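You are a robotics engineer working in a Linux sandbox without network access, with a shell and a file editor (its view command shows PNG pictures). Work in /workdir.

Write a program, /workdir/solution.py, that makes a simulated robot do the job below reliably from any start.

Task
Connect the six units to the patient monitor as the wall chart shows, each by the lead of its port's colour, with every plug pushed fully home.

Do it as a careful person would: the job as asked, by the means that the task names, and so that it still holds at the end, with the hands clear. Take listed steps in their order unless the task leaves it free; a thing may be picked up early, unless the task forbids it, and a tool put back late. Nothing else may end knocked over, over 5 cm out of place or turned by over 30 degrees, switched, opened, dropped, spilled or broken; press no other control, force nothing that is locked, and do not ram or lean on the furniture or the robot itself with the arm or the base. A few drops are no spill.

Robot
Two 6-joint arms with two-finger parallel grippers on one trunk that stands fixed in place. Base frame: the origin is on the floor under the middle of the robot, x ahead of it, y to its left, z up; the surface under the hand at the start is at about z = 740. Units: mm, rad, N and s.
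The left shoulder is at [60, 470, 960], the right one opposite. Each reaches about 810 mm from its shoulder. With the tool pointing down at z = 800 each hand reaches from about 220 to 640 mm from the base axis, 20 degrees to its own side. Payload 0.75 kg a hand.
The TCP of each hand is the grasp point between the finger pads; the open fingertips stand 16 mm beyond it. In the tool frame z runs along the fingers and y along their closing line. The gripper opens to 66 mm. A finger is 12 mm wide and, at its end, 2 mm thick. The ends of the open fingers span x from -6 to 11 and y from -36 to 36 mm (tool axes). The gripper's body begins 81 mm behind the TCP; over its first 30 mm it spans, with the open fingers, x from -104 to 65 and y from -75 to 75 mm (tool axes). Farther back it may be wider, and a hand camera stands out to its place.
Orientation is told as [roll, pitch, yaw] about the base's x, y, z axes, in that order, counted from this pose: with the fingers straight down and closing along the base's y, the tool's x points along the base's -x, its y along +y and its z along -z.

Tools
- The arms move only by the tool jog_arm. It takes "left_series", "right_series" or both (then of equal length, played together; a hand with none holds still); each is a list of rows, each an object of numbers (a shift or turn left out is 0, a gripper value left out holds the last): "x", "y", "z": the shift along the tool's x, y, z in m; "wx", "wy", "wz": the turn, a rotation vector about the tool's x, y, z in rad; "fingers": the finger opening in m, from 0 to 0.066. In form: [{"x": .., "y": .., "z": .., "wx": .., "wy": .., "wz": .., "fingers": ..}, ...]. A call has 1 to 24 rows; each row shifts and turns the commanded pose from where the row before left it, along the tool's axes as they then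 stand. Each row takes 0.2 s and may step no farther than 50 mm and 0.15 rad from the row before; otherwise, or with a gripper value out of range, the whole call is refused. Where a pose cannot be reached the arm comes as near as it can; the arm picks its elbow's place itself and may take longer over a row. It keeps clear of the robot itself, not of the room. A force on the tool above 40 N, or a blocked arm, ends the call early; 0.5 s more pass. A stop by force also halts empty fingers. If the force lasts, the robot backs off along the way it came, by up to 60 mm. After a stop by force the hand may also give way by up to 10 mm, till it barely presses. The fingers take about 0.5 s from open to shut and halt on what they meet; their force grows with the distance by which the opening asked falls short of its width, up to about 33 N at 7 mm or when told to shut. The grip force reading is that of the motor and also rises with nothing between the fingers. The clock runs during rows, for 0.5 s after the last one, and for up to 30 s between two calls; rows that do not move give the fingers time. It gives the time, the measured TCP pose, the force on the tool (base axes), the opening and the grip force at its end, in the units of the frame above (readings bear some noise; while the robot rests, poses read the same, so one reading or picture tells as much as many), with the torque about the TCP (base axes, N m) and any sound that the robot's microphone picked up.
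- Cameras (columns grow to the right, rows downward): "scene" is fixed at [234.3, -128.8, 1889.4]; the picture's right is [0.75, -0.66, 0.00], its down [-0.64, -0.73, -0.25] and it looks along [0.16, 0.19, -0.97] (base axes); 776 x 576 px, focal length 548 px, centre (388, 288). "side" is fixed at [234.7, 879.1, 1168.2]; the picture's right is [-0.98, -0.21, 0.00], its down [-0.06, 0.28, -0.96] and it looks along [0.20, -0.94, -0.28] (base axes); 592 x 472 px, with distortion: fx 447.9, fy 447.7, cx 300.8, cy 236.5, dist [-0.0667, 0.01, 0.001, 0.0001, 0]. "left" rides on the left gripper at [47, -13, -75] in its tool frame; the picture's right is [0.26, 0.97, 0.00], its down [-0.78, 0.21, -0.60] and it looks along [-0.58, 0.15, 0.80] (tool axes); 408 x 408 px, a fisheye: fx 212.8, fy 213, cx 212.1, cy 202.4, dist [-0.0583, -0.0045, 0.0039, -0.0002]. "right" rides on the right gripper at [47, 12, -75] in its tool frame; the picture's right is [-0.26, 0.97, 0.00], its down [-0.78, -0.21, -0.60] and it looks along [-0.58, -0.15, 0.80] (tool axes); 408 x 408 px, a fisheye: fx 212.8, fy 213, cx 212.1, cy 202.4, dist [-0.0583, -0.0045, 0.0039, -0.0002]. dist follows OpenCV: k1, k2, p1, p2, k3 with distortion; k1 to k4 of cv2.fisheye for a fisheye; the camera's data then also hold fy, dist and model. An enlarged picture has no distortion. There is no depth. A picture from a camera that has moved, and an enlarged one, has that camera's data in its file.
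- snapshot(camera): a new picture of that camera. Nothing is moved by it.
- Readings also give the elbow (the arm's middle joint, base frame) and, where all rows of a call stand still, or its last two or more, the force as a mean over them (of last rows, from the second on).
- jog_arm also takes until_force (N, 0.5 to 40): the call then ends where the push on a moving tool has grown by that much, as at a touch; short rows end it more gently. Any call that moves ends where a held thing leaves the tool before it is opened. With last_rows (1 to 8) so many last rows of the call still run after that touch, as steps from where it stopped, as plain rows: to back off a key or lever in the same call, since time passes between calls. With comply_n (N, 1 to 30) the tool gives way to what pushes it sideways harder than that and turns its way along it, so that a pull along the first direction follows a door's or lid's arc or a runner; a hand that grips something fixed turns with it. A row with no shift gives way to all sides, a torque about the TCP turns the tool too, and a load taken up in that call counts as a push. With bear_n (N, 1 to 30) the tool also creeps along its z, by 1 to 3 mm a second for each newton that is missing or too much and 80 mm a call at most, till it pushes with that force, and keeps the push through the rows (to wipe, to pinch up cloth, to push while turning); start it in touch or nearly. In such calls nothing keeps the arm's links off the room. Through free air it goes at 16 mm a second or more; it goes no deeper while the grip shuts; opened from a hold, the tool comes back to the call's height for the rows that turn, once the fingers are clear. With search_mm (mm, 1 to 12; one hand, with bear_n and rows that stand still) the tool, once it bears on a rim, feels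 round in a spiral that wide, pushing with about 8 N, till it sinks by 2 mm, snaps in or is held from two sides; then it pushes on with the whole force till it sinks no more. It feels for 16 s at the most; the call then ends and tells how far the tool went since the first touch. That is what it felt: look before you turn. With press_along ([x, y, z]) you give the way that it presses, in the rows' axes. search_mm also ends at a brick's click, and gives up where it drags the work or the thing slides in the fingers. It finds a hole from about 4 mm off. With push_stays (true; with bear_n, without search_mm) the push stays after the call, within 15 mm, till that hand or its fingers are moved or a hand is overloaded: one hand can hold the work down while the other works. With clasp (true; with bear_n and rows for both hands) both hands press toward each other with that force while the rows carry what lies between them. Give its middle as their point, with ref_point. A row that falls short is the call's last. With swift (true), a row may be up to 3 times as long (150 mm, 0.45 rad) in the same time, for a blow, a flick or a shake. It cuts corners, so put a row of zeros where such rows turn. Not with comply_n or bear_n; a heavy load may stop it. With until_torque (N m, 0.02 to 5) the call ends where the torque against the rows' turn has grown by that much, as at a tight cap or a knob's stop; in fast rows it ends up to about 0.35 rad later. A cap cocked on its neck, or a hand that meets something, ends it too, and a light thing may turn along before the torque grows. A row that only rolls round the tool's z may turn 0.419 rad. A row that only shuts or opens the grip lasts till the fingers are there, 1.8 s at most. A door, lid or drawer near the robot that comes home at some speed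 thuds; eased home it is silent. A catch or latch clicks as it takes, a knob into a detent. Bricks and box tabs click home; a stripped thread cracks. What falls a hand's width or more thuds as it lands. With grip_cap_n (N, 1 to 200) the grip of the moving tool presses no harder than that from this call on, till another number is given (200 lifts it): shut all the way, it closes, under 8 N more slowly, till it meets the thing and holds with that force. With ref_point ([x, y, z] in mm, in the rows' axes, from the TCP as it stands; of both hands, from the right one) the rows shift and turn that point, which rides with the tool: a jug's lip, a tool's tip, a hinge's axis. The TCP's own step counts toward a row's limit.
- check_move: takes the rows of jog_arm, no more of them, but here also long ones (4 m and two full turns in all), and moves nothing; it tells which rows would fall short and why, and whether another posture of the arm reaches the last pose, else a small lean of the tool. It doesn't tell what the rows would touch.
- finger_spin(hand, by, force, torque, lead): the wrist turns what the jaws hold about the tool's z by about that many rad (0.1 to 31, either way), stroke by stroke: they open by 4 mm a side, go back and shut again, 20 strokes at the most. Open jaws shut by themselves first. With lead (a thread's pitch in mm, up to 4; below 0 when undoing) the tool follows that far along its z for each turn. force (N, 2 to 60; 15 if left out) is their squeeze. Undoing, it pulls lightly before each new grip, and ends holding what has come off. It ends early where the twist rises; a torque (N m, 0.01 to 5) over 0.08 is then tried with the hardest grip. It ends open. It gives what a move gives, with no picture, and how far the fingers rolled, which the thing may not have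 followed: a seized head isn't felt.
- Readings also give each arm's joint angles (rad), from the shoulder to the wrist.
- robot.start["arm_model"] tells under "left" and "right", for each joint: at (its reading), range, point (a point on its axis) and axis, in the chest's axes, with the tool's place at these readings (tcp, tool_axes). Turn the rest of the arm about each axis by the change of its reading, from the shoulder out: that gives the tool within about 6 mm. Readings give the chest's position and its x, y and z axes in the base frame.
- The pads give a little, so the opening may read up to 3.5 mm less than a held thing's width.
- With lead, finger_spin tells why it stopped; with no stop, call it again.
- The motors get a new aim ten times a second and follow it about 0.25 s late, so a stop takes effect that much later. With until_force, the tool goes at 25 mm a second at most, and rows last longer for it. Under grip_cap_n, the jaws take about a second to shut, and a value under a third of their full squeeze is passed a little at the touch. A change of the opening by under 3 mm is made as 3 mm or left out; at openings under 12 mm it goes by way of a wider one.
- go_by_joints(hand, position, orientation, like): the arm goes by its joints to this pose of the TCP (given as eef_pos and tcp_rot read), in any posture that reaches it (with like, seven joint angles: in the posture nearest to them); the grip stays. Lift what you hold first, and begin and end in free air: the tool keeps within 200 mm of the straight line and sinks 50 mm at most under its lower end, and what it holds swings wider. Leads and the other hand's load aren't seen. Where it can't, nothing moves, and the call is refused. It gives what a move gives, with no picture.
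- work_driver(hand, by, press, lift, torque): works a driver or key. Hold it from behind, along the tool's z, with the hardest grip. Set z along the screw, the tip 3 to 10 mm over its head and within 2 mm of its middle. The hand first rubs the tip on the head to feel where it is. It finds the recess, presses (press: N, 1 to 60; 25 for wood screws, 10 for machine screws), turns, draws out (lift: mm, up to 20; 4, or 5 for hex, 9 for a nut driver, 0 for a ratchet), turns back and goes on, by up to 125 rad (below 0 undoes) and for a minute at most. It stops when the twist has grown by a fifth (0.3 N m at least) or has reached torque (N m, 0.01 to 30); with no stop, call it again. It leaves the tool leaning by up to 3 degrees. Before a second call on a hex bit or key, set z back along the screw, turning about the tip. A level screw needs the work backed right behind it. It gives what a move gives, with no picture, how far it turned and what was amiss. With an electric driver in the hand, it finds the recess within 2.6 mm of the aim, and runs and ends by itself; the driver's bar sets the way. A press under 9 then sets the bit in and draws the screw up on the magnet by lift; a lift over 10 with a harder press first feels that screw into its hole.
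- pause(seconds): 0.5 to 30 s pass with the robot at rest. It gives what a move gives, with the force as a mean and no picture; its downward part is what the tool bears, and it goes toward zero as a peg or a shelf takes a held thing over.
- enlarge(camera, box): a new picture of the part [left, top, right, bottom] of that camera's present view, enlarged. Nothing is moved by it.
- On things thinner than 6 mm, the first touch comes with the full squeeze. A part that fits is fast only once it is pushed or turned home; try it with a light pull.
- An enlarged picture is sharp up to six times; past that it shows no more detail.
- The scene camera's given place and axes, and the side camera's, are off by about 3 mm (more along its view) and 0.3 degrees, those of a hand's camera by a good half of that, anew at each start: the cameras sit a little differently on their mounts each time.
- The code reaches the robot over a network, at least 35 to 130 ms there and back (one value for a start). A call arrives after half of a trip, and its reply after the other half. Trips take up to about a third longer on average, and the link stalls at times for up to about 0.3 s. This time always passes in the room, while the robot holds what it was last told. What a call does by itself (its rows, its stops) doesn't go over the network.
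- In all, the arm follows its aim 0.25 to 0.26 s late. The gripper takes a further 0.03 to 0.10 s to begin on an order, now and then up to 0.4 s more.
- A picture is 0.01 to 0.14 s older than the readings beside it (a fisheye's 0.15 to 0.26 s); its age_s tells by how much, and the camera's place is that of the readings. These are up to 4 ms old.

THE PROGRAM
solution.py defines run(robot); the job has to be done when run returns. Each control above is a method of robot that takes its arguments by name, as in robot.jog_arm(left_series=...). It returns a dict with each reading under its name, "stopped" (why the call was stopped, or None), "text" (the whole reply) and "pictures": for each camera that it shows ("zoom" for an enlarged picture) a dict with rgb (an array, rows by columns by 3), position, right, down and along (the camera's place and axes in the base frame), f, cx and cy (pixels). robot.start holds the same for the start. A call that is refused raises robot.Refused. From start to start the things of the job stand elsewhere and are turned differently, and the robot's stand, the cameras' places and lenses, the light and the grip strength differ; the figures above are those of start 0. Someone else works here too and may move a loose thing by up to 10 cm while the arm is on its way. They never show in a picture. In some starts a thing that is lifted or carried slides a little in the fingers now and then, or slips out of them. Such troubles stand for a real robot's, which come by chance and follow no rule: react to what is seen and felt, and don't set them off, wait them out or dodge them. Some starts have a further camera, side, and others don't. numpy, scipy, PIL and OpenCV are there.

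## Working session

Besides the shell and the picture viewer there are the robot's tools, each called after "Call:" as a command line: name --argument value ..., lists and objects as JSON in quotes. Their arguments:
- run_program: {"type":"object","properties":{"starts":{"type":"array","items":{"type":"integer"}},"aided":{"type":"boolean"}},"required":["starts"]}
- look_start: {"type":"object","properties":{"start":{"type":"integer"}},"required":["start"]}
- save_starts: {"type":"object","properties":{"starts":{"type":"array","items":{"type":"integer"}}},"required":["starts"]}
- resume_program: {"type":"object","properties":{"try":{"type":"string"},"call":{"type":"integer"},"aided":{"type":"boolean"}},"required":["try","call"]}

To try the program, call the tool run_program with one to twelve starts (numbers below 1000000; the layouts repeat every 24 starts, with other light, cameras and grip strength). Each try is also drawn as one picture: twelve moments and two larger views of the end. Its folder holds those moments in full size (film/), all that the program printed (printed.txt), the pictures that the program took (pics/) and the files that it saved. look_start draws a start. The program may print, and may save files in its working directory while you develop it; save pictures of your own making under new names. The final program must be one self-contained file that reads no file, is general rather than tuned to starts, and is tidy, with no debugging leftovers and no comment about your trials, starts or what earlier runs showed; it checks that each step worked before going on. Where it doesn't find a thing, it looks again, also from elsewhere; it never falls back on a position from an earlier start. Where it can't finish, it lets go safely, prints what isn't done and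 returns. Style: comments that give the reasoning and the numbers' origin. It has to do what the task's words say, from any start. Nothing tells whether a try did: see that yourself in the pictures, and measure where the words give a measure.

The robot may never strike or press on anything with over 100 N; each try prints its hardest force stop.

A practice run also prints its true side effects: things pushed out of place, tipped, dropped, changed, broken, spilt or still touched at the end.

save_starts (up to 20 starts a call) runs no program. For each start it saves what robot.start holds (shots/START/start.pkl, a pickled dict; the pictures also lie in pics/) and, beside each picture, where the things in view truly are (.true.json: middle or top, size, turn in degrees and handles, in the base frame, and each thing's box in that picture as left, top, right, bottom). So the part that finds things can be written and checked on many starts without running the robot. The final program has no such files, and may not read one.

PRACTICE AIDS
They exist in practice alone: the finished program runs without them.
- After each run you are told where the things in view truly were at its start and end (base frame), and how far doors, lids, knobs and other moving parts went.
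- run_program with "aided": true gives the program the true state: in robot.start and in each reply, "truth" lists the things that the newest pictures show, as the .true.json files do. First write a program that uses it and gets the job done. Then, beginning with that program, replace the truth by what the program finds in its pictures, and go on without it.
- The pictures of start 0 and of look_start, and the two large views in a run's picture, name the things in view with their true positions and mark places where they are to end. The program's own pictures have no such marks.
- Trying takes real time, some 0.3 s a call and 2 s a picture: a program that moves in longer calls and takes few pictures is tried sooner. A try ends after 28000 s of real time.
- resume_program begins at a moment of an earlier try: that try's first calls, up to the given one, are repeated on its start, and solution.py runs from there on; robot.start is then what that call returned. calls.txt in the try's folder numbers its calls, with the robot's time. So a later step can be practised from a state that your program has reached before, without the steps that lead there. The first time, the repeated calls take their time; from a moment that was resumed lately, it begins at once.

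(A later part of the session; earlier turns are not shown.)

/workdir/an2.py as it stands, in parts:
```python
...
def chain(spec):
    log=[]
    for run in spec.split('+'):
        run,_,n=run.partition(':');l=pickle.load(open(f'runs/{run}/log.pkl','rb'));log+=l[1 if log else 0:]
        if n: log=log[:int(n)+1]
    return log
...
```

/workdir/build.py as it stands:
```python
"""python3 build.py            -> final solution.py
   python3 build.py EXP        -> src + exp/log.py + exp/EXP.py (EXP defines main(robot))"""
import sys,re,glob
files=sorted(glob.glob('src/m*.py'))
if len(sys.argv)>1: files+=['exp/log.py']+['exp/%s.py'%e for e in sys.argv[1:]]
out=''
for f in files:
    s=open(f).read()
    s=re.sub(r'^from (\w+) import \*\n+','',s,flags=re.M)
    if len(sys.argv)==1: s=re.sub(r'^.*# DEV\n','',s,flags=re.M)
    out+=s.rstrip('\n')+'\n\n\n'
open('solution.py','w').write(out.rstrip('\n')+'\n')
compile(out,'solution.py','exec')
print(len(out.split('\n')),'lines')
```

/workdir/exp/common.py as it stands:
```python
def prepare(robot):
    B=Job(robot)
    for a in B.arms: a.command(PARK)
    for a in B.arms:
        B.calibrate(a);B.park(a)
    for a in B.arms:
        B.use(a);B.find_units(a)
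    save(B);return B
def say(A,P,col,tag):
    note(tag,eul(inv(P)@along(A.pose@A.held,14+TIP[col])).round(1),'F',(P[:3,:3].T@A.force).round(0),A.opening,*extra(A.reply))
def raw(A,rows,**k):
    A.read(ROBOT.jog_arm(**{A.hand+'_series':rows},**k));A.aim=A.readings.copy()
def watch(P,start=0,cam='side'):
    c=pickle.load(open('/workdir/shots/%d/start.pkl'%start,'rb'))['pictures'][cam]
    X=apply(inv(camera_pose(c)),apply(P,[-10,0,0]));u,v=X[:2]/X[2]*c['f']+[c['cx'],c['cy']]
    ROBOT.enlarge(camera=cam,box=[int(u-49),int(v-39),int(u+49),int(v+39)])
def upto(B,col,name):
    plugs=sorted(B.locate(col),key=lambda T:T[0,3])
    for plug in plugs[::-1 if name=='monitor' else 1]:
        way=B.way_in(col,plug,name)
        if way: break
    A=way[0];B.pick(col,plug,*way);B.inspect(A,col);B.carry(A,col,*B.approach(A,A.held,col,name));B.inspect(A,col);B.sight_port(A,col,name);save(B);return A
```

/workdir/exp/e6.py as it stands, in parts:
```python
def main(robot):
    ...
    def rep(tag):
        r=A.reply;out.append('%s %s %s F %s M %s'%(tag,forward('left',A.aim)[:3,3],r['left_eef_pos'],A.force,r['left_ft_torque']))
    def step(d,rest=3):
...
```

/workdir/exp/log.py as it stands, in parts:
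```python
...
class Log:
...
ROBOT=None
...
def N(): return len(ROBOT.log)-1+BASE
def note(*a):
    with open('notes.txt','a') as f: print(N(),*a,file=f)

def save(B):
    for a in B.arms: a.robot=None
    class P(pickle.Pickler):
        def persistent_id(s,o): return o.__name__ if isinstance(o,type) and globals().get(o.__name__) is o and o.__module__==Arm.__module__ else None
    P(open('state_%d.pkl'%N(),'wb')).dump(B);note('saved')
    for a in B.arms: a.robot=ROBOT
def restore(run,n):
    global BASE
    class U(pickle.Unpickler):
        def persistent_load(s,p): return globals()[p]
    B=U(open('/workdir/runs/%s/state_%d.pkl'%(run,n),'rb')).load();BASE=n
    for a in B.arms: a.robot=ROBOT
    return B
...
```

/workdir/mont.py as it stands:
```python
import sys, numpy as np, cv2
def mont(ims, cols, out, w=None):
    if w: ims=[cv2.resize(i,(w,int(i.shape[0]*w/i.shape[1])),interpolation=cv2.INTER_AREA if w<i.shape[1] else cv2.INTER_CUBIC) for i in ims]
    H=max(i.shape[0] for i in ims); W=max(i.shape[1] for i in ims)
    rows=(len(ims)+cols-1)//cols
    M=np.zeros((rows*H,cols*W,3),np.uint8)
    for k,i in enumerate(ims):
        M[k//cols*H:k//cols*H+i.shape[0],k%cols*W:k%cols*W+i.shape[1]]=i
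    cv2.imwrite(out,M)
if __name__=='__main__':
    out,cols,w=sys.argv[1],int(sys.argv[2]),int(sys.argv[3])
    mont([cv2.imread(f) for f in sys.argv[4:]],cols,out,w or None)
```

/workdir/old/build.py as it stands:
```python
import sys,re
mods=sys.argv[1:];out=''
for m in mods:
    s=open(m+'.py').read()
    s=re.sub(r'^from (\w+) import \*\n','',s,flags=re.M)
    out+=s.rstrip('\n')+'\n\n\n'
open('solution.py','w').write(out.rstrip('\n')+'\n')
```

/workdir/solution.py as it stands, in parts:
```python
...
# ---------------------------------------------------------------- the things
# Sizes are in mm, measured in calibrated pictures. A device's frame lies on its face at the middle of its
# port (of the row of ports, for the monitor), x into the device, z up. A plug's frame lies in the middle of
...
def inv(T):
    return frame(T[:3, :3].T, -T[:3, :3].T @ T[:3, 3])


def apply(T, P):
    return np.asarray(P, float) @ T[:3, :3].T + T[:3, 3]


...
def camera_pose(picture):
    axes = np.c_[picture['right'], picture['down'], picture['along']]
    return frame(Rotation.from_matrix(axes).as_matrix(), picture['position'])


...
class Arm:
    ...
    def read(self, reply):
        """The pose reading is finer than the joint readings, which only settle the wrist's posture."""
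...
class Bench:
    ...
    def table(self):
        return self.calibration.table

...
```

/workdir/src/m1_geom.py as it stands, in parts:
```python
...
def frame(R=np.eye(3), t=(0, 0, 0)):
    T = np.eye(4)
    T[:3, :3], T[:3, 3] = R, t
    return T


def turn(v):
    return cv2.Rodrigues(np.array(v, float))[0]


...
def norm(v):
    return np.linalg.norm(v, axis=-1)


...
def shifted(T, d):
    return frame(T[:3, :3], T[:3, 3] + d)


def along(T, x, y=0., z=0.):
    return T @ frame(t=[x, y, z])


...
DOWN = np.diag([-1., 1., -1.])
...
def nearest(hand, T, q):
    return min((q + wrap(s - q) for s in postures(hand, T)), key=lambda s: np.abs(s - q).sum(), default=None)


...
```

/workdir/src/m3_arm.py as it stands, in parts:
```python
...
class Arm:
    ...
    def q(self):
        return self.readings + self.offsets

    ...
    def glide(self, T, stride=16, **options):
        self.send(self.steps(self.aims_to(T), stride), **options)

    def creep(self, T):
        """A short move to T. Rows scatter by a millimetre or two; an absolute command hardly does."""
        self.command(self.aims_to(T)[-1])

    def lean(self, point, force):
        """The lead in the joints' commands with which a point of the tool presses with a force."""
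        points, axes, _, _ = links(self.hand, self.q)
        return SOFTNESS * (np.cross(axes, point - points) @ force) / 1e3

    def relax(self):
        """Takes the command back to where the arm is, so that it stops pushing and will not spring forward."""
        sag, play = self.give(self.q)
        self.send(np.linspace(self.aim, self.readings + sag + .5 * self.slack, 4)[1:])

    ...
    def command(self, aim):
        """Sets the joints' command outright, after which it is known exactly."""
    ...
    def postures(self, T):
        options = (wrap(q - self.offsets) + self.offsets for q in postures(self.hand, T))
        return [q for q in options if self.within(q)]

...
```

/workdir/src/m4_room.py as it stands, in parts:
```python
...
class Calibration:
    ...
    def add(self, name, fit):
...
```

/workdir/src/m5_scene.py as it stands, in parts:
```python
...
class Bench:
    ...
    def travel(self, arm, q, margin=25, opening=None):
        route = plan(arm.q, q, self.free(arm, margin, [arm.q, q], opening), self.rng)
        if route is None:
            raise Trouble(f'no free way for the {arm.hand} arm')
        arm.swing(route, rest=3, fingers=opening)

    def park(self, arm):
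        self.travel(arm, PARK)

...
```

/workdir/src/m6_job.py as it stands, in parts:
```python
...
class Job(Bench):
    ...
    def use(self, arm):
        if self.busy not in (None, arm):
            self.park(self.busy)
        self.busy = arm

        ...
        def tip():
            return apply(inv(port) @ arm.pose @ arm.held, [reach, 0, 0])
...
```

Call:
run_program --starts '[1,2,3,4,5,6,7,8,9,10,11,12]'

```text
start 1: the program ran to its end; ended at 155 s after 73 calls; force stops 0; side effects: none; picture: runs/027_start1/film.png
truly, at the start (base frame, mm): red lead middle [382.0, 382.0, 743.0]; red plug middle [395.0, 494.0, 747.0], turned 21.0 degrees; red plug middle [438.0, 510.0, 747.0], turned 21.0 degrees; blue lead middle [433.0, 214.0, 743.0]; blue plug middle [384.0, 332.0, 747.0], turned 12.0 degrees; blue plug middle [429.0, 342.0, 747.0], turned 12.0 degrees; yellow lead middle [314.0, 21.0, 743.0]; yellow plug middle [304.0, 120.0, 747.0], turned 0.0 degrees; yellow plug middle [350.0, 120.0, 747.0], turned 0.0 degrees; orange lead middle [366.0, 90.0, 746.0]; orange plug middle [342.0, -10.0, 747.0], turned 180.0 degrees; orange plug middle [388.0, -10.0, 747.0], turned 179.0 degrees; green lead middle [336.0, -294.0, 743.0]; green plug middle [298.0, -416.0, 747.0], turned 168.0 degrees; green plug middle [343.0, -425.0, 747.0], turned 168.0 degrees; black lead middle [373.0, -111.0, 743.0]
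truly, at the end (base frame, mm): red lead middle [382.0, 382.0, 743.0]; red plug middle [395.0, 494.0, 747.0], turned 21.0 degrees; red plug middle [438.0, 510.0, 747.0], turned 21.0 degrees; blue lead middle [433.0, 214.0, 743.0]; blue plug middle [384.0, 332.0, 747.0], turned 12.0 degrees; blue plug middle [429.0, 342.0, 747.0], turned 12.0 degrees; yellow lead middle [314.0, 21.0, 743.0]; yellow plug middle [304.0, 120.0, 747.0], turned 0.0 degrees; yellow plug middle [350.0, 120.0, 747.0], turned 0.0 degrees; orange lead middle [366.0, 90.0, 746.0]; orange plug middle [342.0, -10.0, 747.0], turned 180.0 degrees; orange plug middle [388.0, -10.0, 747.0], turned 179.0 degrees; green lead middle [336.0, -294.0, 743.0]; green plug middle [298.0, -416.0, 747.0], turned 168.0 degrees; green plug middle [343.0, -425.0, 747.0], turned 168.0 degrees; black lead middle [373.0, -111.0, 743.0]
saved 54 monitor [462.  34. -13.]
red(0, 391, 6) blu(-44, 268, 21) yel(-12, 174, 8) ora(61, -180, 6) gre(63, -272, 5) bla(65, -376, 5)
plugs [2, 1, 2, 2, 2, 2]
calls 73 real 152 s, in calls 134 s

start 2: the program ran to its end; ended at 208 s after 104 calls; force stops 0; side effects: none; picture: runs/027_start2/film.png
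truly, at the start (base frame, mm): red lead middle [306.0, 110.0, 743.0]; red plug middle [221.0, 225.0, 747.0], turned 27.0 degrees; red plug middle [262.0, 246.0, 747.0], turned 27.0 degrees; blue lead middle [335.0, 248.0, 743.0]; blue plug middle [304.0, 372.0, 747.0], turned 4.0 degrees; blue plug middle [350.0, 375.0, 747.0], turned 4.0 degrees; yellow lead middle [370.0, -204.0, 746.0]; yellow plug middle [279.0, -154.0, 747.0], turned 47.0 degrees; yellow plug middle [326.0, -105.0, 747.0], turned 37.0 degrees; orange lead middle [427.0, 49.0, 743.0]; orange plug middle [383.0, -45.0, 747.0], turned 168.0 degrees; orange plug middle [428.0, -54.0, 747.0], turned 168.0 degrees; green lead middle [407.0, -306.0, 744.0]; green plug middle [343.0, -418.0, 747.0], turned 163.0 degrees; green plug middle [390.0, -437.0, 747.0], turned 165.0 degrees; black lead middle [389.0, -240.0, 745.0]
truly, at the end (base frame, mm): red lead middle [306.0, 110.0, 743.0]; red plug middle [221.0, 225.0, 747.0], turned 27.0 degrees; red plug middle [262.0, 246.0, 747.0], turned 27.0 degrees; blue lead middle [335.0, 248.0, 743.0]; blue plug middle [304.0, 372.0, 747.0], turned 4.0 degrees; blue plug middle [350.0, 375.0, 747.0], turned 4.0 degrees; yellow lead middle [370.0, -204.0, 746.0]; yellow plug middle [279.0, -154.0, 747.0], turned 47.0 degrees; yellow plug middle [326.0, -105.0, 747.0], turned 37.0 degrees; orange lead middle [427.0, 49.0, 743.0]; orange plug middle [383.0, -45.0, 747.0], turned 168.0 degrees; orange plug middle [428.0, -54.0, 747.0], turned 168.0 degrees; green lead middle [407.0, -306.0, 744.0]; green plug middle [343.0, -418.0, 747.0], turned 163.0 degrees; green plug middle [390.0, -437.0, 747.0], turned 165.0 degrees; black lead middle [389.0, -240.0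, 745.0]
saved 68 monitor [509. -23.   9.]
red(-58, 378, 10) blu(-51, 274, 2) yel(-14, 170, 5) ora(-20, -183, -5) gre(-34, -280, -5) bla(-22, -379, -14)
red Trouble('no loose red plug was found')
plugs [2, 1, 2, 1, 2, 0]
calls 104 real 206 s, in calls 176 s

start 3: the program ran to its end; ended at 162 s after 82 calls; force stops 0; side effects: none; picture: runs/027_start3/film.png
truly, at the start (base frame, mm): red lead middle [441.0, 317.0, 743.0]; red plug middle [392.0, 451.0, 747.0], turned 11.0 degrees; red plug middle [437.0, 460.0, 747.0], turned 11.0 degrees; blue lead middle [474.0, 179.0, 751.0]; blue plug middle [409.0, 266.0, 747.0], turned 25.0 degrees; blue plug middle [451.0, 285.0, 747.0], turned 25.0 degrees; yellow lead middle [246.0, -64.0, 743.0]; yellow plug middle [277.0, 34.0, 747.0], turned -30.0 degrees; yellow plug middle [317.0, 11.0, 747.0], turned -30.0 degrees; orange lead middle [406.0, 131.0, 743.0]; orange plug middle [398.0, 28.0, 747.0], turned -171.0 degrees; orange plug middle [443.0, 35.0, 747.0], turned -171.0 degrees; green lead middle [254.0, -237.0, 743.0]; green plug middle [212.0, -360.0, 747.0], turned 171.0 degrees; green plug middle [258.0, -367.0, 747.0], turned 171.0 degrees; black lead middle [409.0, -137.0, 743.0]
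truly, at the end (base frame, mm): red lead middle [441.0, 317.0, 743.0]; red plug middle [392.0, 451.0, 747.0], turned 11.0 degrees; red plug middle [437.0, 460.0, 747.0], turned 11.0 degrees; blue lead middle [474.0, 179.0, 751.0]; blue plug middle [409.0, 266.0, 747.0], turned 25.0 degrees; blue plug middle [451.0, 285.0, 747.0], turned 25.0 degrees; yellow lead middle [246.0, -64.0, 743.0]; yellow plug middle [277.0, 34.0, 747.0], turned -30.0 degrees; yellow plug middle [317.0, 11.0, 747.0], turned -30.0 degrees; orange lead middle [406.0, 131.0, 743.0]; orange plug middle [398.0, 28.0, 747.0], turned -171.0 degrees; orange plug middle [443.0, 35.0, 747.0], turned -171.0 degrees; green lead middle [254.0, -237.0, 743.0]; green plug middle [212.0, -360.0, 747.0], turned 171.0 degrees; green plug middle [258.0, -367.0, 747.0], turned 171.0 degrees; black lead middle [409.0, -137.0, 743.0]
saved 50 monitor [498.  13.  -4.]
red(26, 373, 5) blu(-25, 292, -5) yel(29, 184, -2) ora(-39, -189, -6) gre(-2, -291, -2) bla(-45, -383, -7)
green Trouble('no loose green plug was found')
plugs [2, 0, 2, 1, 2, 2]
calls 82 real 176 s, in calls 148 s

start 4: the program ran to its end; ended at 159 s after 83 calls; force stops 0; side effects: none; picture: runs/027_start4/film.png
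truly, at the start (base frame, mm): red lead middle [429.0, 318.0, 743.0]; red plug middle [407.0, 459.0, 747.0], turned 0.0 degrees; red plug middle [453.0, 458.0, 747.0], turned 0.0 degrees; blue lead middle [470.0, 209.0, 744.0]; blue plug middle [429.0, 323.0, 747.0], turned 22.0 degrees; blue plug middle [472.0, 341.0, 747.0], turned 22.0 degrees; yellow lead middle [273.0, 20.0, 743.0]; yellow plug middle [271.0, 123.0, 747.0], turned -11.0 degrees; yellow plug middle [316.0, 114.0, 747.0], turned -11.0 degrees; orange lead middle [469.0, 138.0, 746.0]; orange plug middle [406.0, 63.0, 747.0], turned 143.0 degrees; orange plug middle [443.0, 36.0, 747.0], turned 143.0 degrees; green lead middle [252.0, -305.0, 743.0]; green plug middle [210.0, -418.0, 747.0], turned 154.0 degrees; green plug middle [251.0, -438.0, 747.0], turned 154.0 degrees; black lead middle [391.0, -159.0, 743.0]
truly, at the end (base frame, mm): red lead middle [429.0, 318.0, 743.0]; red plug middle [407.0, 459.0, 747.0], turned 0.0 degrees; red plug middle [453.0, 458.0, 747.0], turned 0.0 degrees; blue lead middle [470.0, 209.0, 744.0]; blue plug middle [429.0, 323.0, 747.0], turned 22.0 degrees; blue plug middle [472.0, 341.0, 747.0], turned 22.0 degrees; yellow lead middle [273.0, 20.0, 743.0]; yellow plug middle [271.0, 123.0, 747.0], turned -11.0 degrees; yellow plug middle [316.0, 114.0, 747.0], turned -11.0 degrees; orange lead middle [469.0, 138.0, 746.0]; orange plug middle [406.0, 63.0, 747.0], turned 143.0 degrees; orange plug middle [443.0, 36.0, 747.0], turned 143.0 degrees; green lead middle [252.0, -305.0, 743.0]; green plug middle [210.0, -418.0, 747.0], turned 154.0 degrees; green plug middle [251.0, -438.0, 747.0], turned 154.0 degrees; black lead middle [391.0, -159.0,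 743.0]
saved 47 monitor [489. -17. -12.]
red(-24, 391, 10) blu(-24, 280, 5) yel(-16, 182, -2) ora(-31, -182, -3) gre(-8, -278, -10) bla(-22, -384, -13)
plugs [2, 1, 1, 1, 2, 2]
calls 83 real 170 s, in calls 145 s

start 5: the program ran to its end; ended at 147 s after 73 calls; force stops 0; side effects: none; picture: runs/027_start5/film.png
truly, at the start (base frame, mm): red lead middle [289.0, 230.0, 743.0]; red plug middle [362.0, 353.0, 747.0], turned -40.0 degrees; red plug middle [397.0, 323.0, 747.0], turned -40.0 degrees; blue lead middle [425.0, 260.0, 743.0]; blue plug middle [458.0, 384.0, 747.0], turned -25.0 degrees; blue plug middle [499.0, 365.0, 747.0], turned -25.0 degrees; yellow lead middle [278.0, 4.0, 743.0]; yellow plug middle [297.0, 106.0, 747.0], turned -23.0 degrees; yellow plug middle [339.0, 88.0, 747.0], turned -23.0 degrees; orange lead middle [408.0, 88.0, 743.0]; orange plug middle [388.0, -13.0, 747.0], turned -178.0 degrees; orange plug middle [434.0, -11.0, 747.0], turned -178.0 degrees; green lead middle [343.0, -333.0, 745.0]; green plug middle [284.0, -446.0, 747.0], turned 160.0 degrees; green plug middle [327.0, -462.0, 747.0], turned 160.0 degrees; black lead middle [248.0, -208.0, 743.0]
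truly, at the end (base frame, mm): red lead middle [289.0, 230.0, 743.0]; red plug middle [362.0, 353.0, 747.0], turned -40.0 degrees; red plug middle [397.0, 323.0, 747.0], turned -40.0 degrees; blue lead middle [425.0, 260.0, 743.0]; blue plug middle [458.0, 384.0, 747.0], turned -25.0 degrees; blue plug middle [499.0, 365.0, 747.0], turned -25.0 degrees; yellow lead middle [278.0, 4.0, 743.0]; yellow plug middle [297.0, 106.0, 747.0], turned -23.0 degrees; yellow plug middle [339.0, 88.0, 747.0], turned -23.0 degrees; orange lead middle [408.0, 88.0, 743.0]; orange plug middle [388.0, -13.0, 747.0], turned -178.0 degrees; orange plug middle [434.0, -11.0, 747.0], turned -178.0 degrees; green lead middle [343.0, -333.0, 745.0]; green plug middle [284.0, -446.0, 747.0], turned 160.0 degrees; green plug middle [327.0, -462.0, 747.0], turned 160.0 degrees; black lead middle [248.0, -208.0, 743.0]
saved 51 monitor [492.  14. -16.]
red(-54, 387, 16) blu(-27, 292, 7) yel(-8, 191, 4) ora(39, -181, 4) gre(34, -287, 10) bla(5, -377, -12)
plugs [2, 2, 2, 1, 2, 2]
calls 73 real 155 s, in calls 132 s

start 6: the program ran to its end; ended at 158 s after 85 calls; force stops 0; side effects: none; picture: runs/027_start6/film.png
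truly, at the start (base frame, mm): red lead middle [316.0, 455.0, 743.0]; red plug middle [360.0, 591.0, 747.0], turned -27.0 degrees; red plug middle [401.0, 569.0, 747.0], turned -27.0 degrees; blue lead middle [407.0, 322.0, 744.0]; blue plug middle [356.0, 439.0, 747.0], turned 14.0 degrees; blue plug middle [401.0, 449.0, 747.0], turned 14.0 degrees; yellow lead middle [310.0, -17.0, 745.0]; yellow plug middle [233.0, 62.0, 747.0], turned 33.0 degrees; yellow plug middle [310.0, 89.0, 747.0], turned 15.0 degrees; orange lead middle [407.0, 240.0, 744.0]; orange plug middle [401.0, 136.0, 747.0], turned -172.0 degrees; orange plug middle [447.0, 146.0, 747.0], turned -170.0 degrees; green lead middle [429.0, -294.0, 795.0]; green plug middle [357.0, -374.0, 747.0], turned 155.0 degrees; green plug middle [398.0, -394.0, 747.0], turned 155.0 degrees; black lead middle [306.0, -100.0, 743.0]
truly, at the end (base frame, mm): red lead middle [316.0, 455.0, 743.0]; red plug middle [360.0, 591.0, 747.0], turned -27.0 degrees; red plug middle [401.0, 569.0, 747.0], turned -27.0 degrees; blue lead middle [407.0, 322.0, 744.0]; blue plug middle [356.0, 439.0, 747.0], turned 14.0 degrees; blue plug middle [401.0, 449.0, 747.0], turned 14.0 degrees; yellow lead middle [310.0, -17.0, 745.0]; yellow plug middle [233.0, 62.0, 747.0], turned 33.0 degrees; yellow plug middle [310.0, 89.0, 747.0], turned 15.0 degrees; orange lead middle [407.0, 240.0, 744.0]; orange plug middle [401.0, 136.0, 747.0], turned -172.0 degrees; orange plug middle [447.0, 146.0, 747.0], turned -170.0 degrees; green lead middle [429.0, -294.0, 795.0]; green plug middle [357.0, -374.0, 747.0], turned 155.0 degrees; green plug middle [398.0, -394.0, 747.0], turned 155.0 degrees; black lead middle [306.0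, -100.0, 743.0]
saved 51 monitor [495.  98.  -3.]
red(-13, 362, -2) blu(-9, 272, -1) yel(-34, 183, 0) ora(-7, -191, 7) gre(0, -285, 0) bla(-49, -371, -3)
plugs [2, 2, 1, 1, 2, 2]
calls 85 real 168 s, in calls 142 s

start 7: the program ran to its end; ended at 142 s after 75 calls; force stops 0; side effects: none; picture: runs/027_start7/film.png
truly, at the start (base frame, mm): red lead middle [360.0, 202.0, 743.0]; red plug middle [326.0, 326.0, 747.0], turned 17.0 degrees; red plug middle [370.0, 339.0, 747.0], turned 17.0 degrees; blue lead middle [454.0, 201.0, 744.0]; blue plug middle [450.0, 303.0, 747.0], turned -24.0 degrees; blue plug middle [492.0, 285.0, 747.0], turned -24.0 degrees; yellow lead middle [387.0, 4.0, 743.0]; yellow plug middle [352.0, 102.0, 747.0], turned 7.0 degrees; yellow plug middle [398.0, 107.0, 747.0], turned 7.0 degrees; orange lead middle [438.0, 94.0, 743.0]; orange plug middle [425.0, -8.0, 747.0], turned -174.0 degrees; orange plug middle [470.0, -4.0, 747.0], turned -174.0 degrees; green lead middle [307.0, -177.0, 743.0]; green plug middle [350.0, -300.0, 747.0], turned -151.0 degrees; green plug middle [387.0, -279.0, 747.0], turned -153.0 degrees; black lead middle [431.0, -247.0, 743.0]
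truly, at the end (base frame, mm): red lead middle [360.0, 202.0, 743.0]; red plug middle [326.0, 326.0, 747.0], turned 17.0 degrees; red plug middle [370.0, 339.0, 747.0], turned 17.0 degrees; blue lead middle [454.0, 201.0, 744.0]; blue plug middle [450.0, 303.0, 747.0], turned -24.0 degrees; blue plug middle [492.0, 285.0, 747.0], turned -24.0 degrees; yellow lead middle [387.0, 4.0, 743.0]; yellow plug middle [352.0, 102.0, 747.0], turned 7.0 degrees; yellow plug middle [398.0, 107.0, 747.0], turned 7.0 degrees; orange lead middle [438.0, 94.0, 743.0]; orange plug middle [425.0, -8.0, 747.0], turned -174.0 degrees; orange plug middle [470.0, -4.0, 747.0], turned -174.0 degrees; green lead middle [307.0, -177.0, 743.0]; green plug middle [350.0, -300.0, 747.0], turned -151.0 degrees; green plug middle [387.0, -279.0, 747.0], turned -153.0 degrees; black lead middle [431.0, -247.0, 743.0]
saved 52 monitor [534.  36.   6.]
red(11, 381, 0) blu(17, 287, -3) yel(38, 184, -6) ora(-35, -187, 1) gre(-8, -291, -6) bla(-69, -383, -7)
plugs [1, 1, 2, 1, 2, 2]
calls 75 real 147 s, in calls 126 s

start 8: the program ran to its end; ended at 162 s after 83 calls; force stops 0; side effects: none; picture: runs/027_start8/film.png
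truly, at the start (base frame, mm): red lead middle [319.0, 350.0, 743.0]; red plug middle [263.0, 481.0, 747.0], turned 14.0 degrees; red plug middle [308.0, 492.0, 747.0], turned 14.0 degrees; blue lead middle [436.0, 211.0, 743.0]; blue plug middle [372.0, 321.0, 747.0], turned 20.0 degrees; blue plug middle [415.0, 337.0, 747.0], turned 20.0 degrees; yellow lead middle [377.0, -96.0, 743.0]; yellow plug middle [299.0, -28.0, 747.0], turned 36.0 degrees; yellow plug middle [336.0, -1.0, 747.0], turned 36.0 degrees; orange lead middle [476.0, 124.0, 745.0]; orange plug middle [419.0, 41.0, 747.0], turned 152.0 degrees; orange plug middle [459.0, 20.0, 747.0], turned 152.0 degrees; green lead middle [327.0, -215.0, 743.0]; green plug middle [324.0, -345.0, 747.0], turned -171.0 degrees; green plug middle [370.0, -337.0, 747.0], turned -171.0 degrees; black lead middle [511.0, -160.0, 787.0]
truly, at the end (base frame, mm): red lead middle [319.0, 350.0, 743.0]; red plug middle [263.0, 481.0, 747.0], turned 14.0 degrees; red plug middle [308.0, 492.0, 747.0], turned 14.0 degrees; blue lead middle [436.0, 211.0, 743.0]; blue plug middle [372.0, 321.0, 747.0], turned 20.0 degrees; blue plug middle [415.0, 337.0, 747.0], turned 20.0 degrees; yellow lead middle [377.0, -96.0, 743.0]; yellow plug middle [299.0, -28.0, 747.0], turned 36.0 degrees; yellow plug middle [336.0, -1.0, 747.0], turned 36.0 degrees; orange lead middle [476.0, 124.0, 745.0]; orange plug middle [419.0, 41.0, 747.0], turned 152.0 degrees; orange plug middle [459.0, 20.0, 747.0], turned 152.0 degrees; green lead middle [327.0, -215.0, 743.0]; green plug middle [324.0, -345.0, 747.0], turned -171.0 degrees; green plug middle [370.0, -337.0, 747.0], turned -171.0 degrees; black lead middle [511.0, -160.0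, 787.0]
saved 52 monitor [524.  58.   6.]
red(-7, 388, 26) blu(-1, 286, 0) yel(-1, 199, -2) ora(-6, -182, -1) gre(-7, -280, -2) bla(-22, -389, -5)
plugs [2, 1, 2, 2, 2, 2]
calls 83 real 168 s, in calls 143 s

start 9: the program ran to its end; ended at 188 s after 85 calls; force stops 0; side effects: none; picture: runs/027_start9/film.png
truly, at the start (base frame, mm): red lead middle [293.0, 111.0, 743.0]; red plug middle [212.0, 201.0, 747.0], turned 16.0 degrees; red plug middle [256.0, 213.0, 747.0], turned 16.0 degrees; blue lead middle [347.0, 138.0, 773.0]; blue plug middle [312.0, 239.0, 747.0], turned 0.0 degrees; blue plug middle [358.0, 239.0, 747.0], turned 0.0 degrees; yellow lead middle [320.0, -78.0, 743.0]; yellow plug middle [274.0, 14.0, 747.0], turned 14.0 degrees; yellow plug middle [319.0, 25.0, 747.0], turned 14.0 degrees; orange lead middle [398.0, 74.0, 744.0]; orange plug middle [421.0, -27.0, 747.0], turned -154.0 degrees; orange plug middle [462.0, -7.0, 747.0], turned -154.0 degrees; green lead middle [371.0, -320.0, 743.0]; green plug middle [366.0, -450.0, 747.0], turned -172.0 degrees; green plug middle [412.0, -443.0, 747.0], turned -172.0 degrees; black lead middle [463.0, -177.0, 743.0]
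truly, at the end (base frame, mm): red lead middle [293.0, 111.0, 743.0]; red plug middle [212.0, 201.0, 747.0], turned 16.0 degrees; red plug middle [256.0, 213.0, 747.0], turned 16.0 degrees; blue lead middle [347.0, 138.0, 773.0]; blue plug middle [312.0, 239.0, 747.0], turned 0.0 degrees; blue plug middle [358.0, 239.0, 747.0], turned 0.0 degrees; yellow lead middle [320.0, -78.0, 743.0]; yellow plug middle [274.0, 14.0, 747.0], turned 14.0 degrees; yellow plug middle [319.0, 25.0, 747.0], turned 14.0 degrees; orange lead middle [398.0, 74.0, 744.0]; orange plug middle [421.0, -27.0, 747.0], turned -154.0 degrees; orange plug middle [462.0, -7.0, 747.0], turned -154.0 degrees; green lead middle [371.0, -320.0, 743.0]; green plug middle [366.0, -450.0, 747.0], turned -172.0 degrees; green plug middle [412.0, -443.0, 747.0], turned -172.0 degrees; black lead middle [463.0, -177.0, 743.0]
saved 59 monitor [510. -35.  12.]
red(4, 389, 1) blu(14, 294, -4) yel(-3, 196, -3) ora(7, -175, -6) gre(9, -277, -2) bla(-16, -362, -29)
plugs [2, 2, 2, 1, 2, 1]
calls 85 real 179 s, in calls 156 s

start 10: the program ran to its end; ended at 158 s after 77 calls; force stops 0; side effects: none; picture: runs/027_start10/film.png
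truly, at the start (base frame, mm): red lead middle [370.0, 69.0, 744.0]; red plug middle [347.0, 187.0, 747.0], turned -17.0 degrees; red plug middle [392.0, 227.0, 747.0], turned -1.0 degrees; blue lead middle [408.0, 46.0, 744.0]; blue plug middle [430.0, 170.0, 747.0], turned -18.0 degrees; blue plug middle [472.0, 158.0, 747.0], turned -20.0 degrees; yellow lead middle [269.0, -229.0, 743.0]; yellow plug middle [287.0, -127.0, 747.0], turned -23.0 degrees; yellow plug middle [329.0, -145.0, 747.0], turned -22.0 degrees; orange lead middle [455.0, -120.0, 743.0]; orange plug middle [384.0, -195.0, 747.0], turned 150.0 degrees; orange plug middle [424.0, -218.0, 747.0], turned 150.0 degrees; green lead middle [326.0, -481.0, 745.0]; green plug middle [298.0, -596.0, 747.0], turned 178.0 degrees; green plug middle [344.0, -598.0, 747.0], turned 178.0 degrees; black lead middle [350.0, -284.0, 743.0]
truly, at the end (base frame, mm): red lead middle [370.0, 69.0, 744.0]; red plug middle [347.0, 187.0, 747.0], turned -17.0 degrees; red plug middle [392.0, 227.0, 747.0], turned -1.0 degrees; blue lead middle [408.0, 46.0, 744.0]; blue plug middle [430.0, 170.0, 747.0], turned -18.0 degrees; blue plug middle [472.0, 158.0, 747.0], turned -20.0 degrees; yellow lead middle [269.0, -229.0, 743.0]; yellow plug middle [287.0, -127.0, 747.0], turned -23.0 degrees; yellow plug middle [329.0, -145.0, 747.0], turned -22.0 degrees; orange lead middle [455.0, -120.0, 743.0]; orange plug middle [384.0, -195.0, 747.0], turned 150.0 degrees; orange plug middle [424.0, -218.0, 747.0], turned 150.0 degrees; green lead middle [326.0, -481.0, 745.0]; green plug middle [298.0, -596.0, 747.0], turned 178.0 degrees; green plug middle [344.0, -598.0, 747.0], turned 178.0 degrees; black lead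 middle [350.0, -284.0, 743.0]
saved 53 monitor [ 507. -150.   -8.]
red(40, 390, -4) blu(33, 290, -4) yel(26, 195, -4) ora(-34, -182, -2) gre(-43, -270, -21) bla(-58, -387, -8)
plugs [2, 1, 2, 1, 2, 1]
calls 77 real 160 s, in calls 138 s

start 11: the program ran to its end; ended at 202 s after 92 calls; force stops 0; side effects: none; picture: runs/027_start11/film.png
truly, at the start (base frame, mm): red lead middle [215.0, 163.0, 743.0]; red plug middle [211.0, 305.0, 747.0], turned -7.0 degrees; red plug middle [256.0, 299.0, 747.0], turned -7.0 degrees; blue lead middle [337.0, 207.0, 743.0]; blue plug middle [339.0, 335.0, 747.0], turned -11.0 degrees; blue plug middle [384.0, 325.0, 747.0], turned -11.0 degrees; yellow lead middle [282.0, -100.0, 743.0]; yellow plug middle [280.0, 3.0, 747.0], turned -11.0 degrees; yellow plug middle [325.0, -6.0, 747.0], turned -11.0 degrees; orange lead middle [345.0, -43.0, 743.0]; orange plug middle [381.0, -140.0, 747.0], turned -146.0 degrees; orange plug middle [419.0, -114.0, 747.0], turned -146.0 degrees; green lead middle [413.0, -430.0, 743.0]; green plug middle [453.0, -536.0, 747.0], turned -173.0 degrees; green plug middle [499.0, -530.0, 747.0], turned -173.0 degrees; black lead middle [430.0, -269.0, 743.0]
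truly, at the end (base frame, mm): red lead middle [215.0, 163.0, 743.0]; red plug middle [211.0, 305.0, 747.0], turned -7.0 degrees; red plug middle [256.0, 299.0, 747.0], turned -7.0 degrees; blue lead middle [337.0, 207.0, 743.0]; blue plug middle [339.0, 335.0, 747.0], turned -11.0 degrees; blue plug middle [384.0, 325.0, 747.0], turned -11.0 degrees; yellow lead middle [282.0, -100.0, 743.0]; yellow plug middle [280.0, 3.0, 747.0], turned -11.0 degrees; yellow plug middle [325.0, -6.0, 747.0], turned -11.0 degrees; orange lead middle [345.0, -43.0, 743.0]; orange plug middle [381.0, -140.0, 747.0], turned -146.0 degrees; orange plug middle [419.0, -114.0, 747.0], turned -146.0 degrees; green lead middle [413.0, -430.0, 743.0]; green plug middle [453.0, -536.0, 747.0], turned -173.0 degrees; green plug middle [499.0, -530.0, 747.0], turned -173.0 degrees; black lead middle [430.0, -269.0, 743.0]
saved 59 monitor [512. -42.   8.]
red(-3, 393, -2) blu(1, 286, 0) yel(-5, 189, 2) ora(-56, -179, -12) gre(-19, -292, -1) bla(-55, -383, -2)
red Trouble('no loose red plug was found')
plugs [2, 2, 1, 1, 2, 0]
calls 92 real 200 s, in calls 172 s

start 12: the program ran to its end; ended at 153 s after 77 calls; force stops 0; side effects: none; picture: runs/027_start12/film.png
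truly, at the start (base frame, mm): red lead middle [301.0, 169.0, 744.0]; red plug middle [221.0, 284.0, 747.0], turned 23.0 degrees; red plug middle [262.0, 308.0, 747.0], turned 20.0 degrees; blue lead middle [299.0, 164.0, 745.0]; blue plug middle [322.0, 290.0, 747.0], turned -26.0 degrees; blue plug middle [368.0, 272.0, 747.0], turned -19.0 degrees; yellow lead middle [300.0, -73.0, 743.0]; yellow plug middle [254.0, 19.0, 747.0], turned 14.0 degrees; yellow plug middle [299.0, 30.0, 747.0], turned 14.0 degrees; orange lead middle [396.0, 113.0, 743.0]; orange plug middle [399.0, 9.0, 747.0], turned -166.0 degrees; orange plug middle [443.0, 21.0, 747.0], turned -166.0 degrees; green lead middle [366.0, -235.0, 743.0]; green plug middle [342.0, -363.0, 747.0], turned 180.0 degrees; green plug middle [388.0, -363.0, 747.0], turned 180.0 degrees; black lead middle [465.0, -164.0, 743.0]
truly, at the end (base frame, mm): red lead middle [301.0, 169.0, 744.0]; red plug middle [221.0, 284.0, 747.0], turned 23.0 degrees; red plug middle [262.0, 308.0, 747.0], turned 20.0 degrees; blue lead middle [299.0, 164.0, 745.0]; blue plug middle [322.0, 290.0, 747.0], turned -26.0 degrees; blue plug middle [368.0, 272.0, 747.0], turned -19.0 degrees; yellow lead middle [300.0, -73.0, 743.0]; yellow plug middle [254.0, 19.0, 747.0], turned 14.0 degrees; yellow plug middle [299.0, 30.0, 747.0], turned 14.0 degrees; orange lead middle [396.0, 113.0, 743.0]; orange plug middle [399.0, 9.0, 747.0], turned -166.0 degrees; orange plug middle [443.0, 21.0, 747.0], turned -166.0 degrees; green lead middle [366.0, -235.0, 743.0]; green plug middle [342.0, -363.0, 747.0], turned 180.0 degrees; green plug middle [388.0, -363.0, 747.0], turned 180.0 degrees; black lead middle [465.0, -164.0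, 743.0]
saved 56 monitor [497.   9.   9.]
red(3, 391, 2) blu(16, 285, -1) yel(-21, 174, 12) ora(10, -179, 2) gre(12, -286, 1) bla(-22, -387, 0)
plugs [2, 1, 1, 2, 2, 1]
calls 77 real 154 s, in calls 135 s
```

```bash
cd /workdir
cat > plan_view.py <<'EOF'
"""rectified plan of the scene camera at height z, with estimated devices: plan_view.py z start..."""
import sys,pickle,glob,cv2,numpy as np
from mont import mont
exec(open('solution.py').read())
def load(run,k=0):
    f=sorted(glob.glob(f'runs/{run}/state_*.pkl'),key=lambda s:int(s.split('_')[-1][:-4]))[k]
    class U(pickle.Unpickler):
        def persistent_load(s,p): return globals()[p]
    return U(open(f,'rb')).load()
if __name__=='__main__':
    z=float(sys.argv[1]);ims=[]
    for run in sys.argv[2:]:
        B=load(run);c=pickle.load(open(f'runs/{run}/log.pkl','rb'))[0][2]['pictures']['scene']
        y,x=np.meshgrid(np.arange(650,-650,-1.),np.arange(800,150,-1.));P=np.stack([x,y,z+0*x],-1)
        X=apply(inv(camera_pose(c)),P);uv=(X[...,:2]/X[...,2:]*c['f']+[c['cx'],c['cy']]).astype(np.float32)
        im=cv2.remap(c['rgb'][:,:,::-1].copy(),uv,None,cv2.INTER_CUBIC)
        for n,T in B.devices.items():
            w=120 if n=='monitor' else 34
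            p=apply(T,[[0,-w,0],[0,w,0],[110,w,0],[110,-w,0]]);cv2.polylines(im,[np.c_[650-p[:,1],800-p[:,0]].astype(np.int32)],True,(255,0,255),1)
        cv2.putText(im,run,(5,20),0,.7,(0,255,255),2);ims.append(cv2.resize(im,(1000,500),interpolation=cv2.INTER_AREA))
    mont(ims,2,'v/a.png')
EOF
OMP_NUM_THREADS=1 python3 plan_view.py 800 027_start1 027_start5 027_start8 027_start9 027_start10 027_start11
```

```text
(no output)
```

View /workdir/v/a.png

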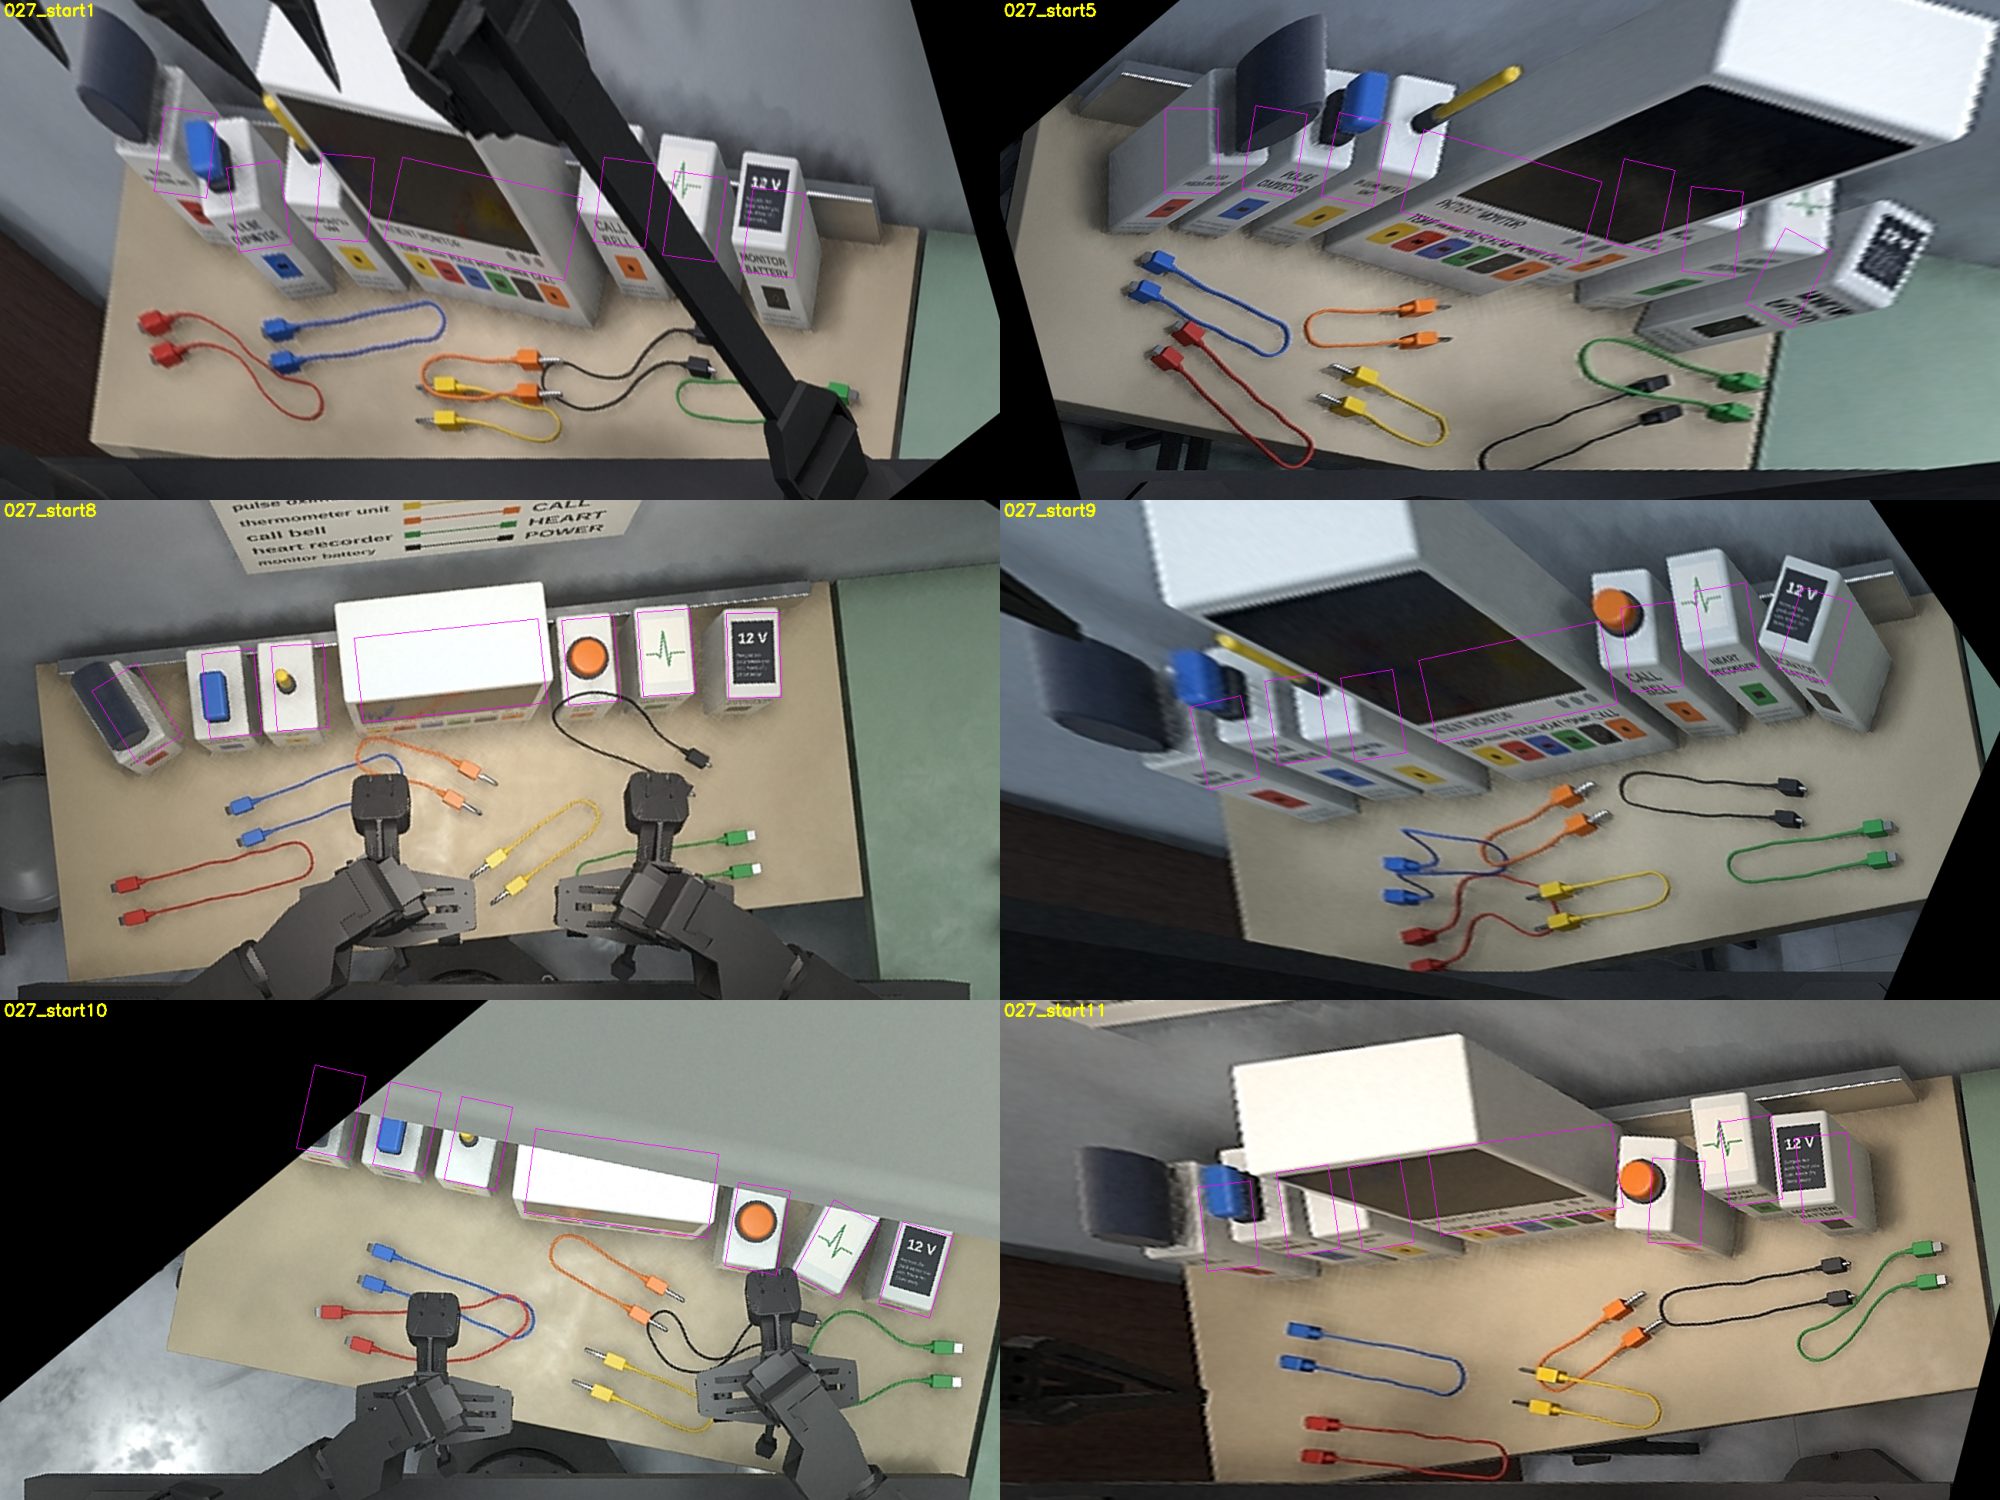

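```bash
cd /workdir
cat >> exp/common.py <<'EOF'
def again(robot):
    """the saved state that belongs to the moment this run resumes at"""
    import glob
    best=None
    for f in sorted(glob.glob('/workdir/runs/*/state_*.key')):
        k=pickle.load(open(f,'rb'))
        d=abs(k[0]-robot.start['time'])+np.abs(np.array(k[1])-robot.start['left_eef_pos']-np.array(robot.start['right_eef_pos'])).sum()
        if best is None or d<=best[0]: best=d,f
    f=best[1];print('restored',f[14:],'%.1f'%best[0]);return restore(f.split('/')[-2],int(f.split('_')[-1][:-4]))
EOF
python3 - <<'EOF'
import re
s=open('exp/log.py').read()
s=s.replace(""".dump(B);note('saved')""",""".dump(B);note('saved')
    r=[r for _,_,r in ROBOT.log if 'left_eef_pos' in r][-1];pickle.dump((r['time'],np.add(r['left_eef_pos'],r['right_eef_pos'])),open('state_%d.key'%N(),'wb'))""")
open('exp/log.py','w').write(s)
import glob,pickle,numpy as np
for f in glob.glob('runs/027_*/state_*.pkl')+['runs/020_start0/state_54.pkl']:
    log=pickle.load(open(f.rsplit('/',1)[0]+'/log.pkl','rb'));n=int(f.split('_')[-1][:-4])
    r=[r for _,_,r in log[:n+1] if 'left_eef_pos' in r][-1];pickle.dump((r['time'],np.add(r['left_eef_pos'],r['right_eef_pos'])),open(f[:-3]+'key','wb'))
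print([k for k in log[50][2] if k!='text'],[k for k in log[54][2] if k!='text'],log[54][0])
EOF
cat > exp/e8.py <<'EOF'
def main(robot):
    B=again(robot)
    for col in ('black','orange'):
        A=B.arms[1];P=B.devices[col];ax=P[:3,0];B.use(A)
        G=frame(turn([0,-np.radians(45),0])@DOWN);G[:3,3]=-G[:3,:3]@[10,0,15.5]+[0,0,0]
        at=lambda d:along(P,d,0,-8)@G;tip=lambda:apply(A.pose,[10,0,15.5])
        B.travel(A,min(A.postures(at(-40)),key=lambda q:norm(q-A.q)-3*np.sign(q[4])),opening=8);A.glide(at(-12));A.creep(at(-4))
        lead=A.aim-A.q;F=0
        for i in range(32):
            d=apply(inv(P),tip())[0];aim=nearest(A.hand,at(d+4),A.q)+lead+A.lean(tip(),F*ax)
            A.command(aim);p=apply(inv(P),tip());note(col,F,p.round(1),(P[:3,:3].T@A.force).round(),(1e3*(A.aim-A.q-lead)).round())
            if p[0]-d<2: F+=2
            if F>20: break
        A.relax();A.glide(shifted(A.pose,-40*ax))
    B.park(A);robot.snapshot(camera='scene')
EOF
python3 build.py common e8
```

```text
1303 linesTraceback (most recent call last):
  File "<stdin>", line 10, in <module>
IndexError: list index out of range
```

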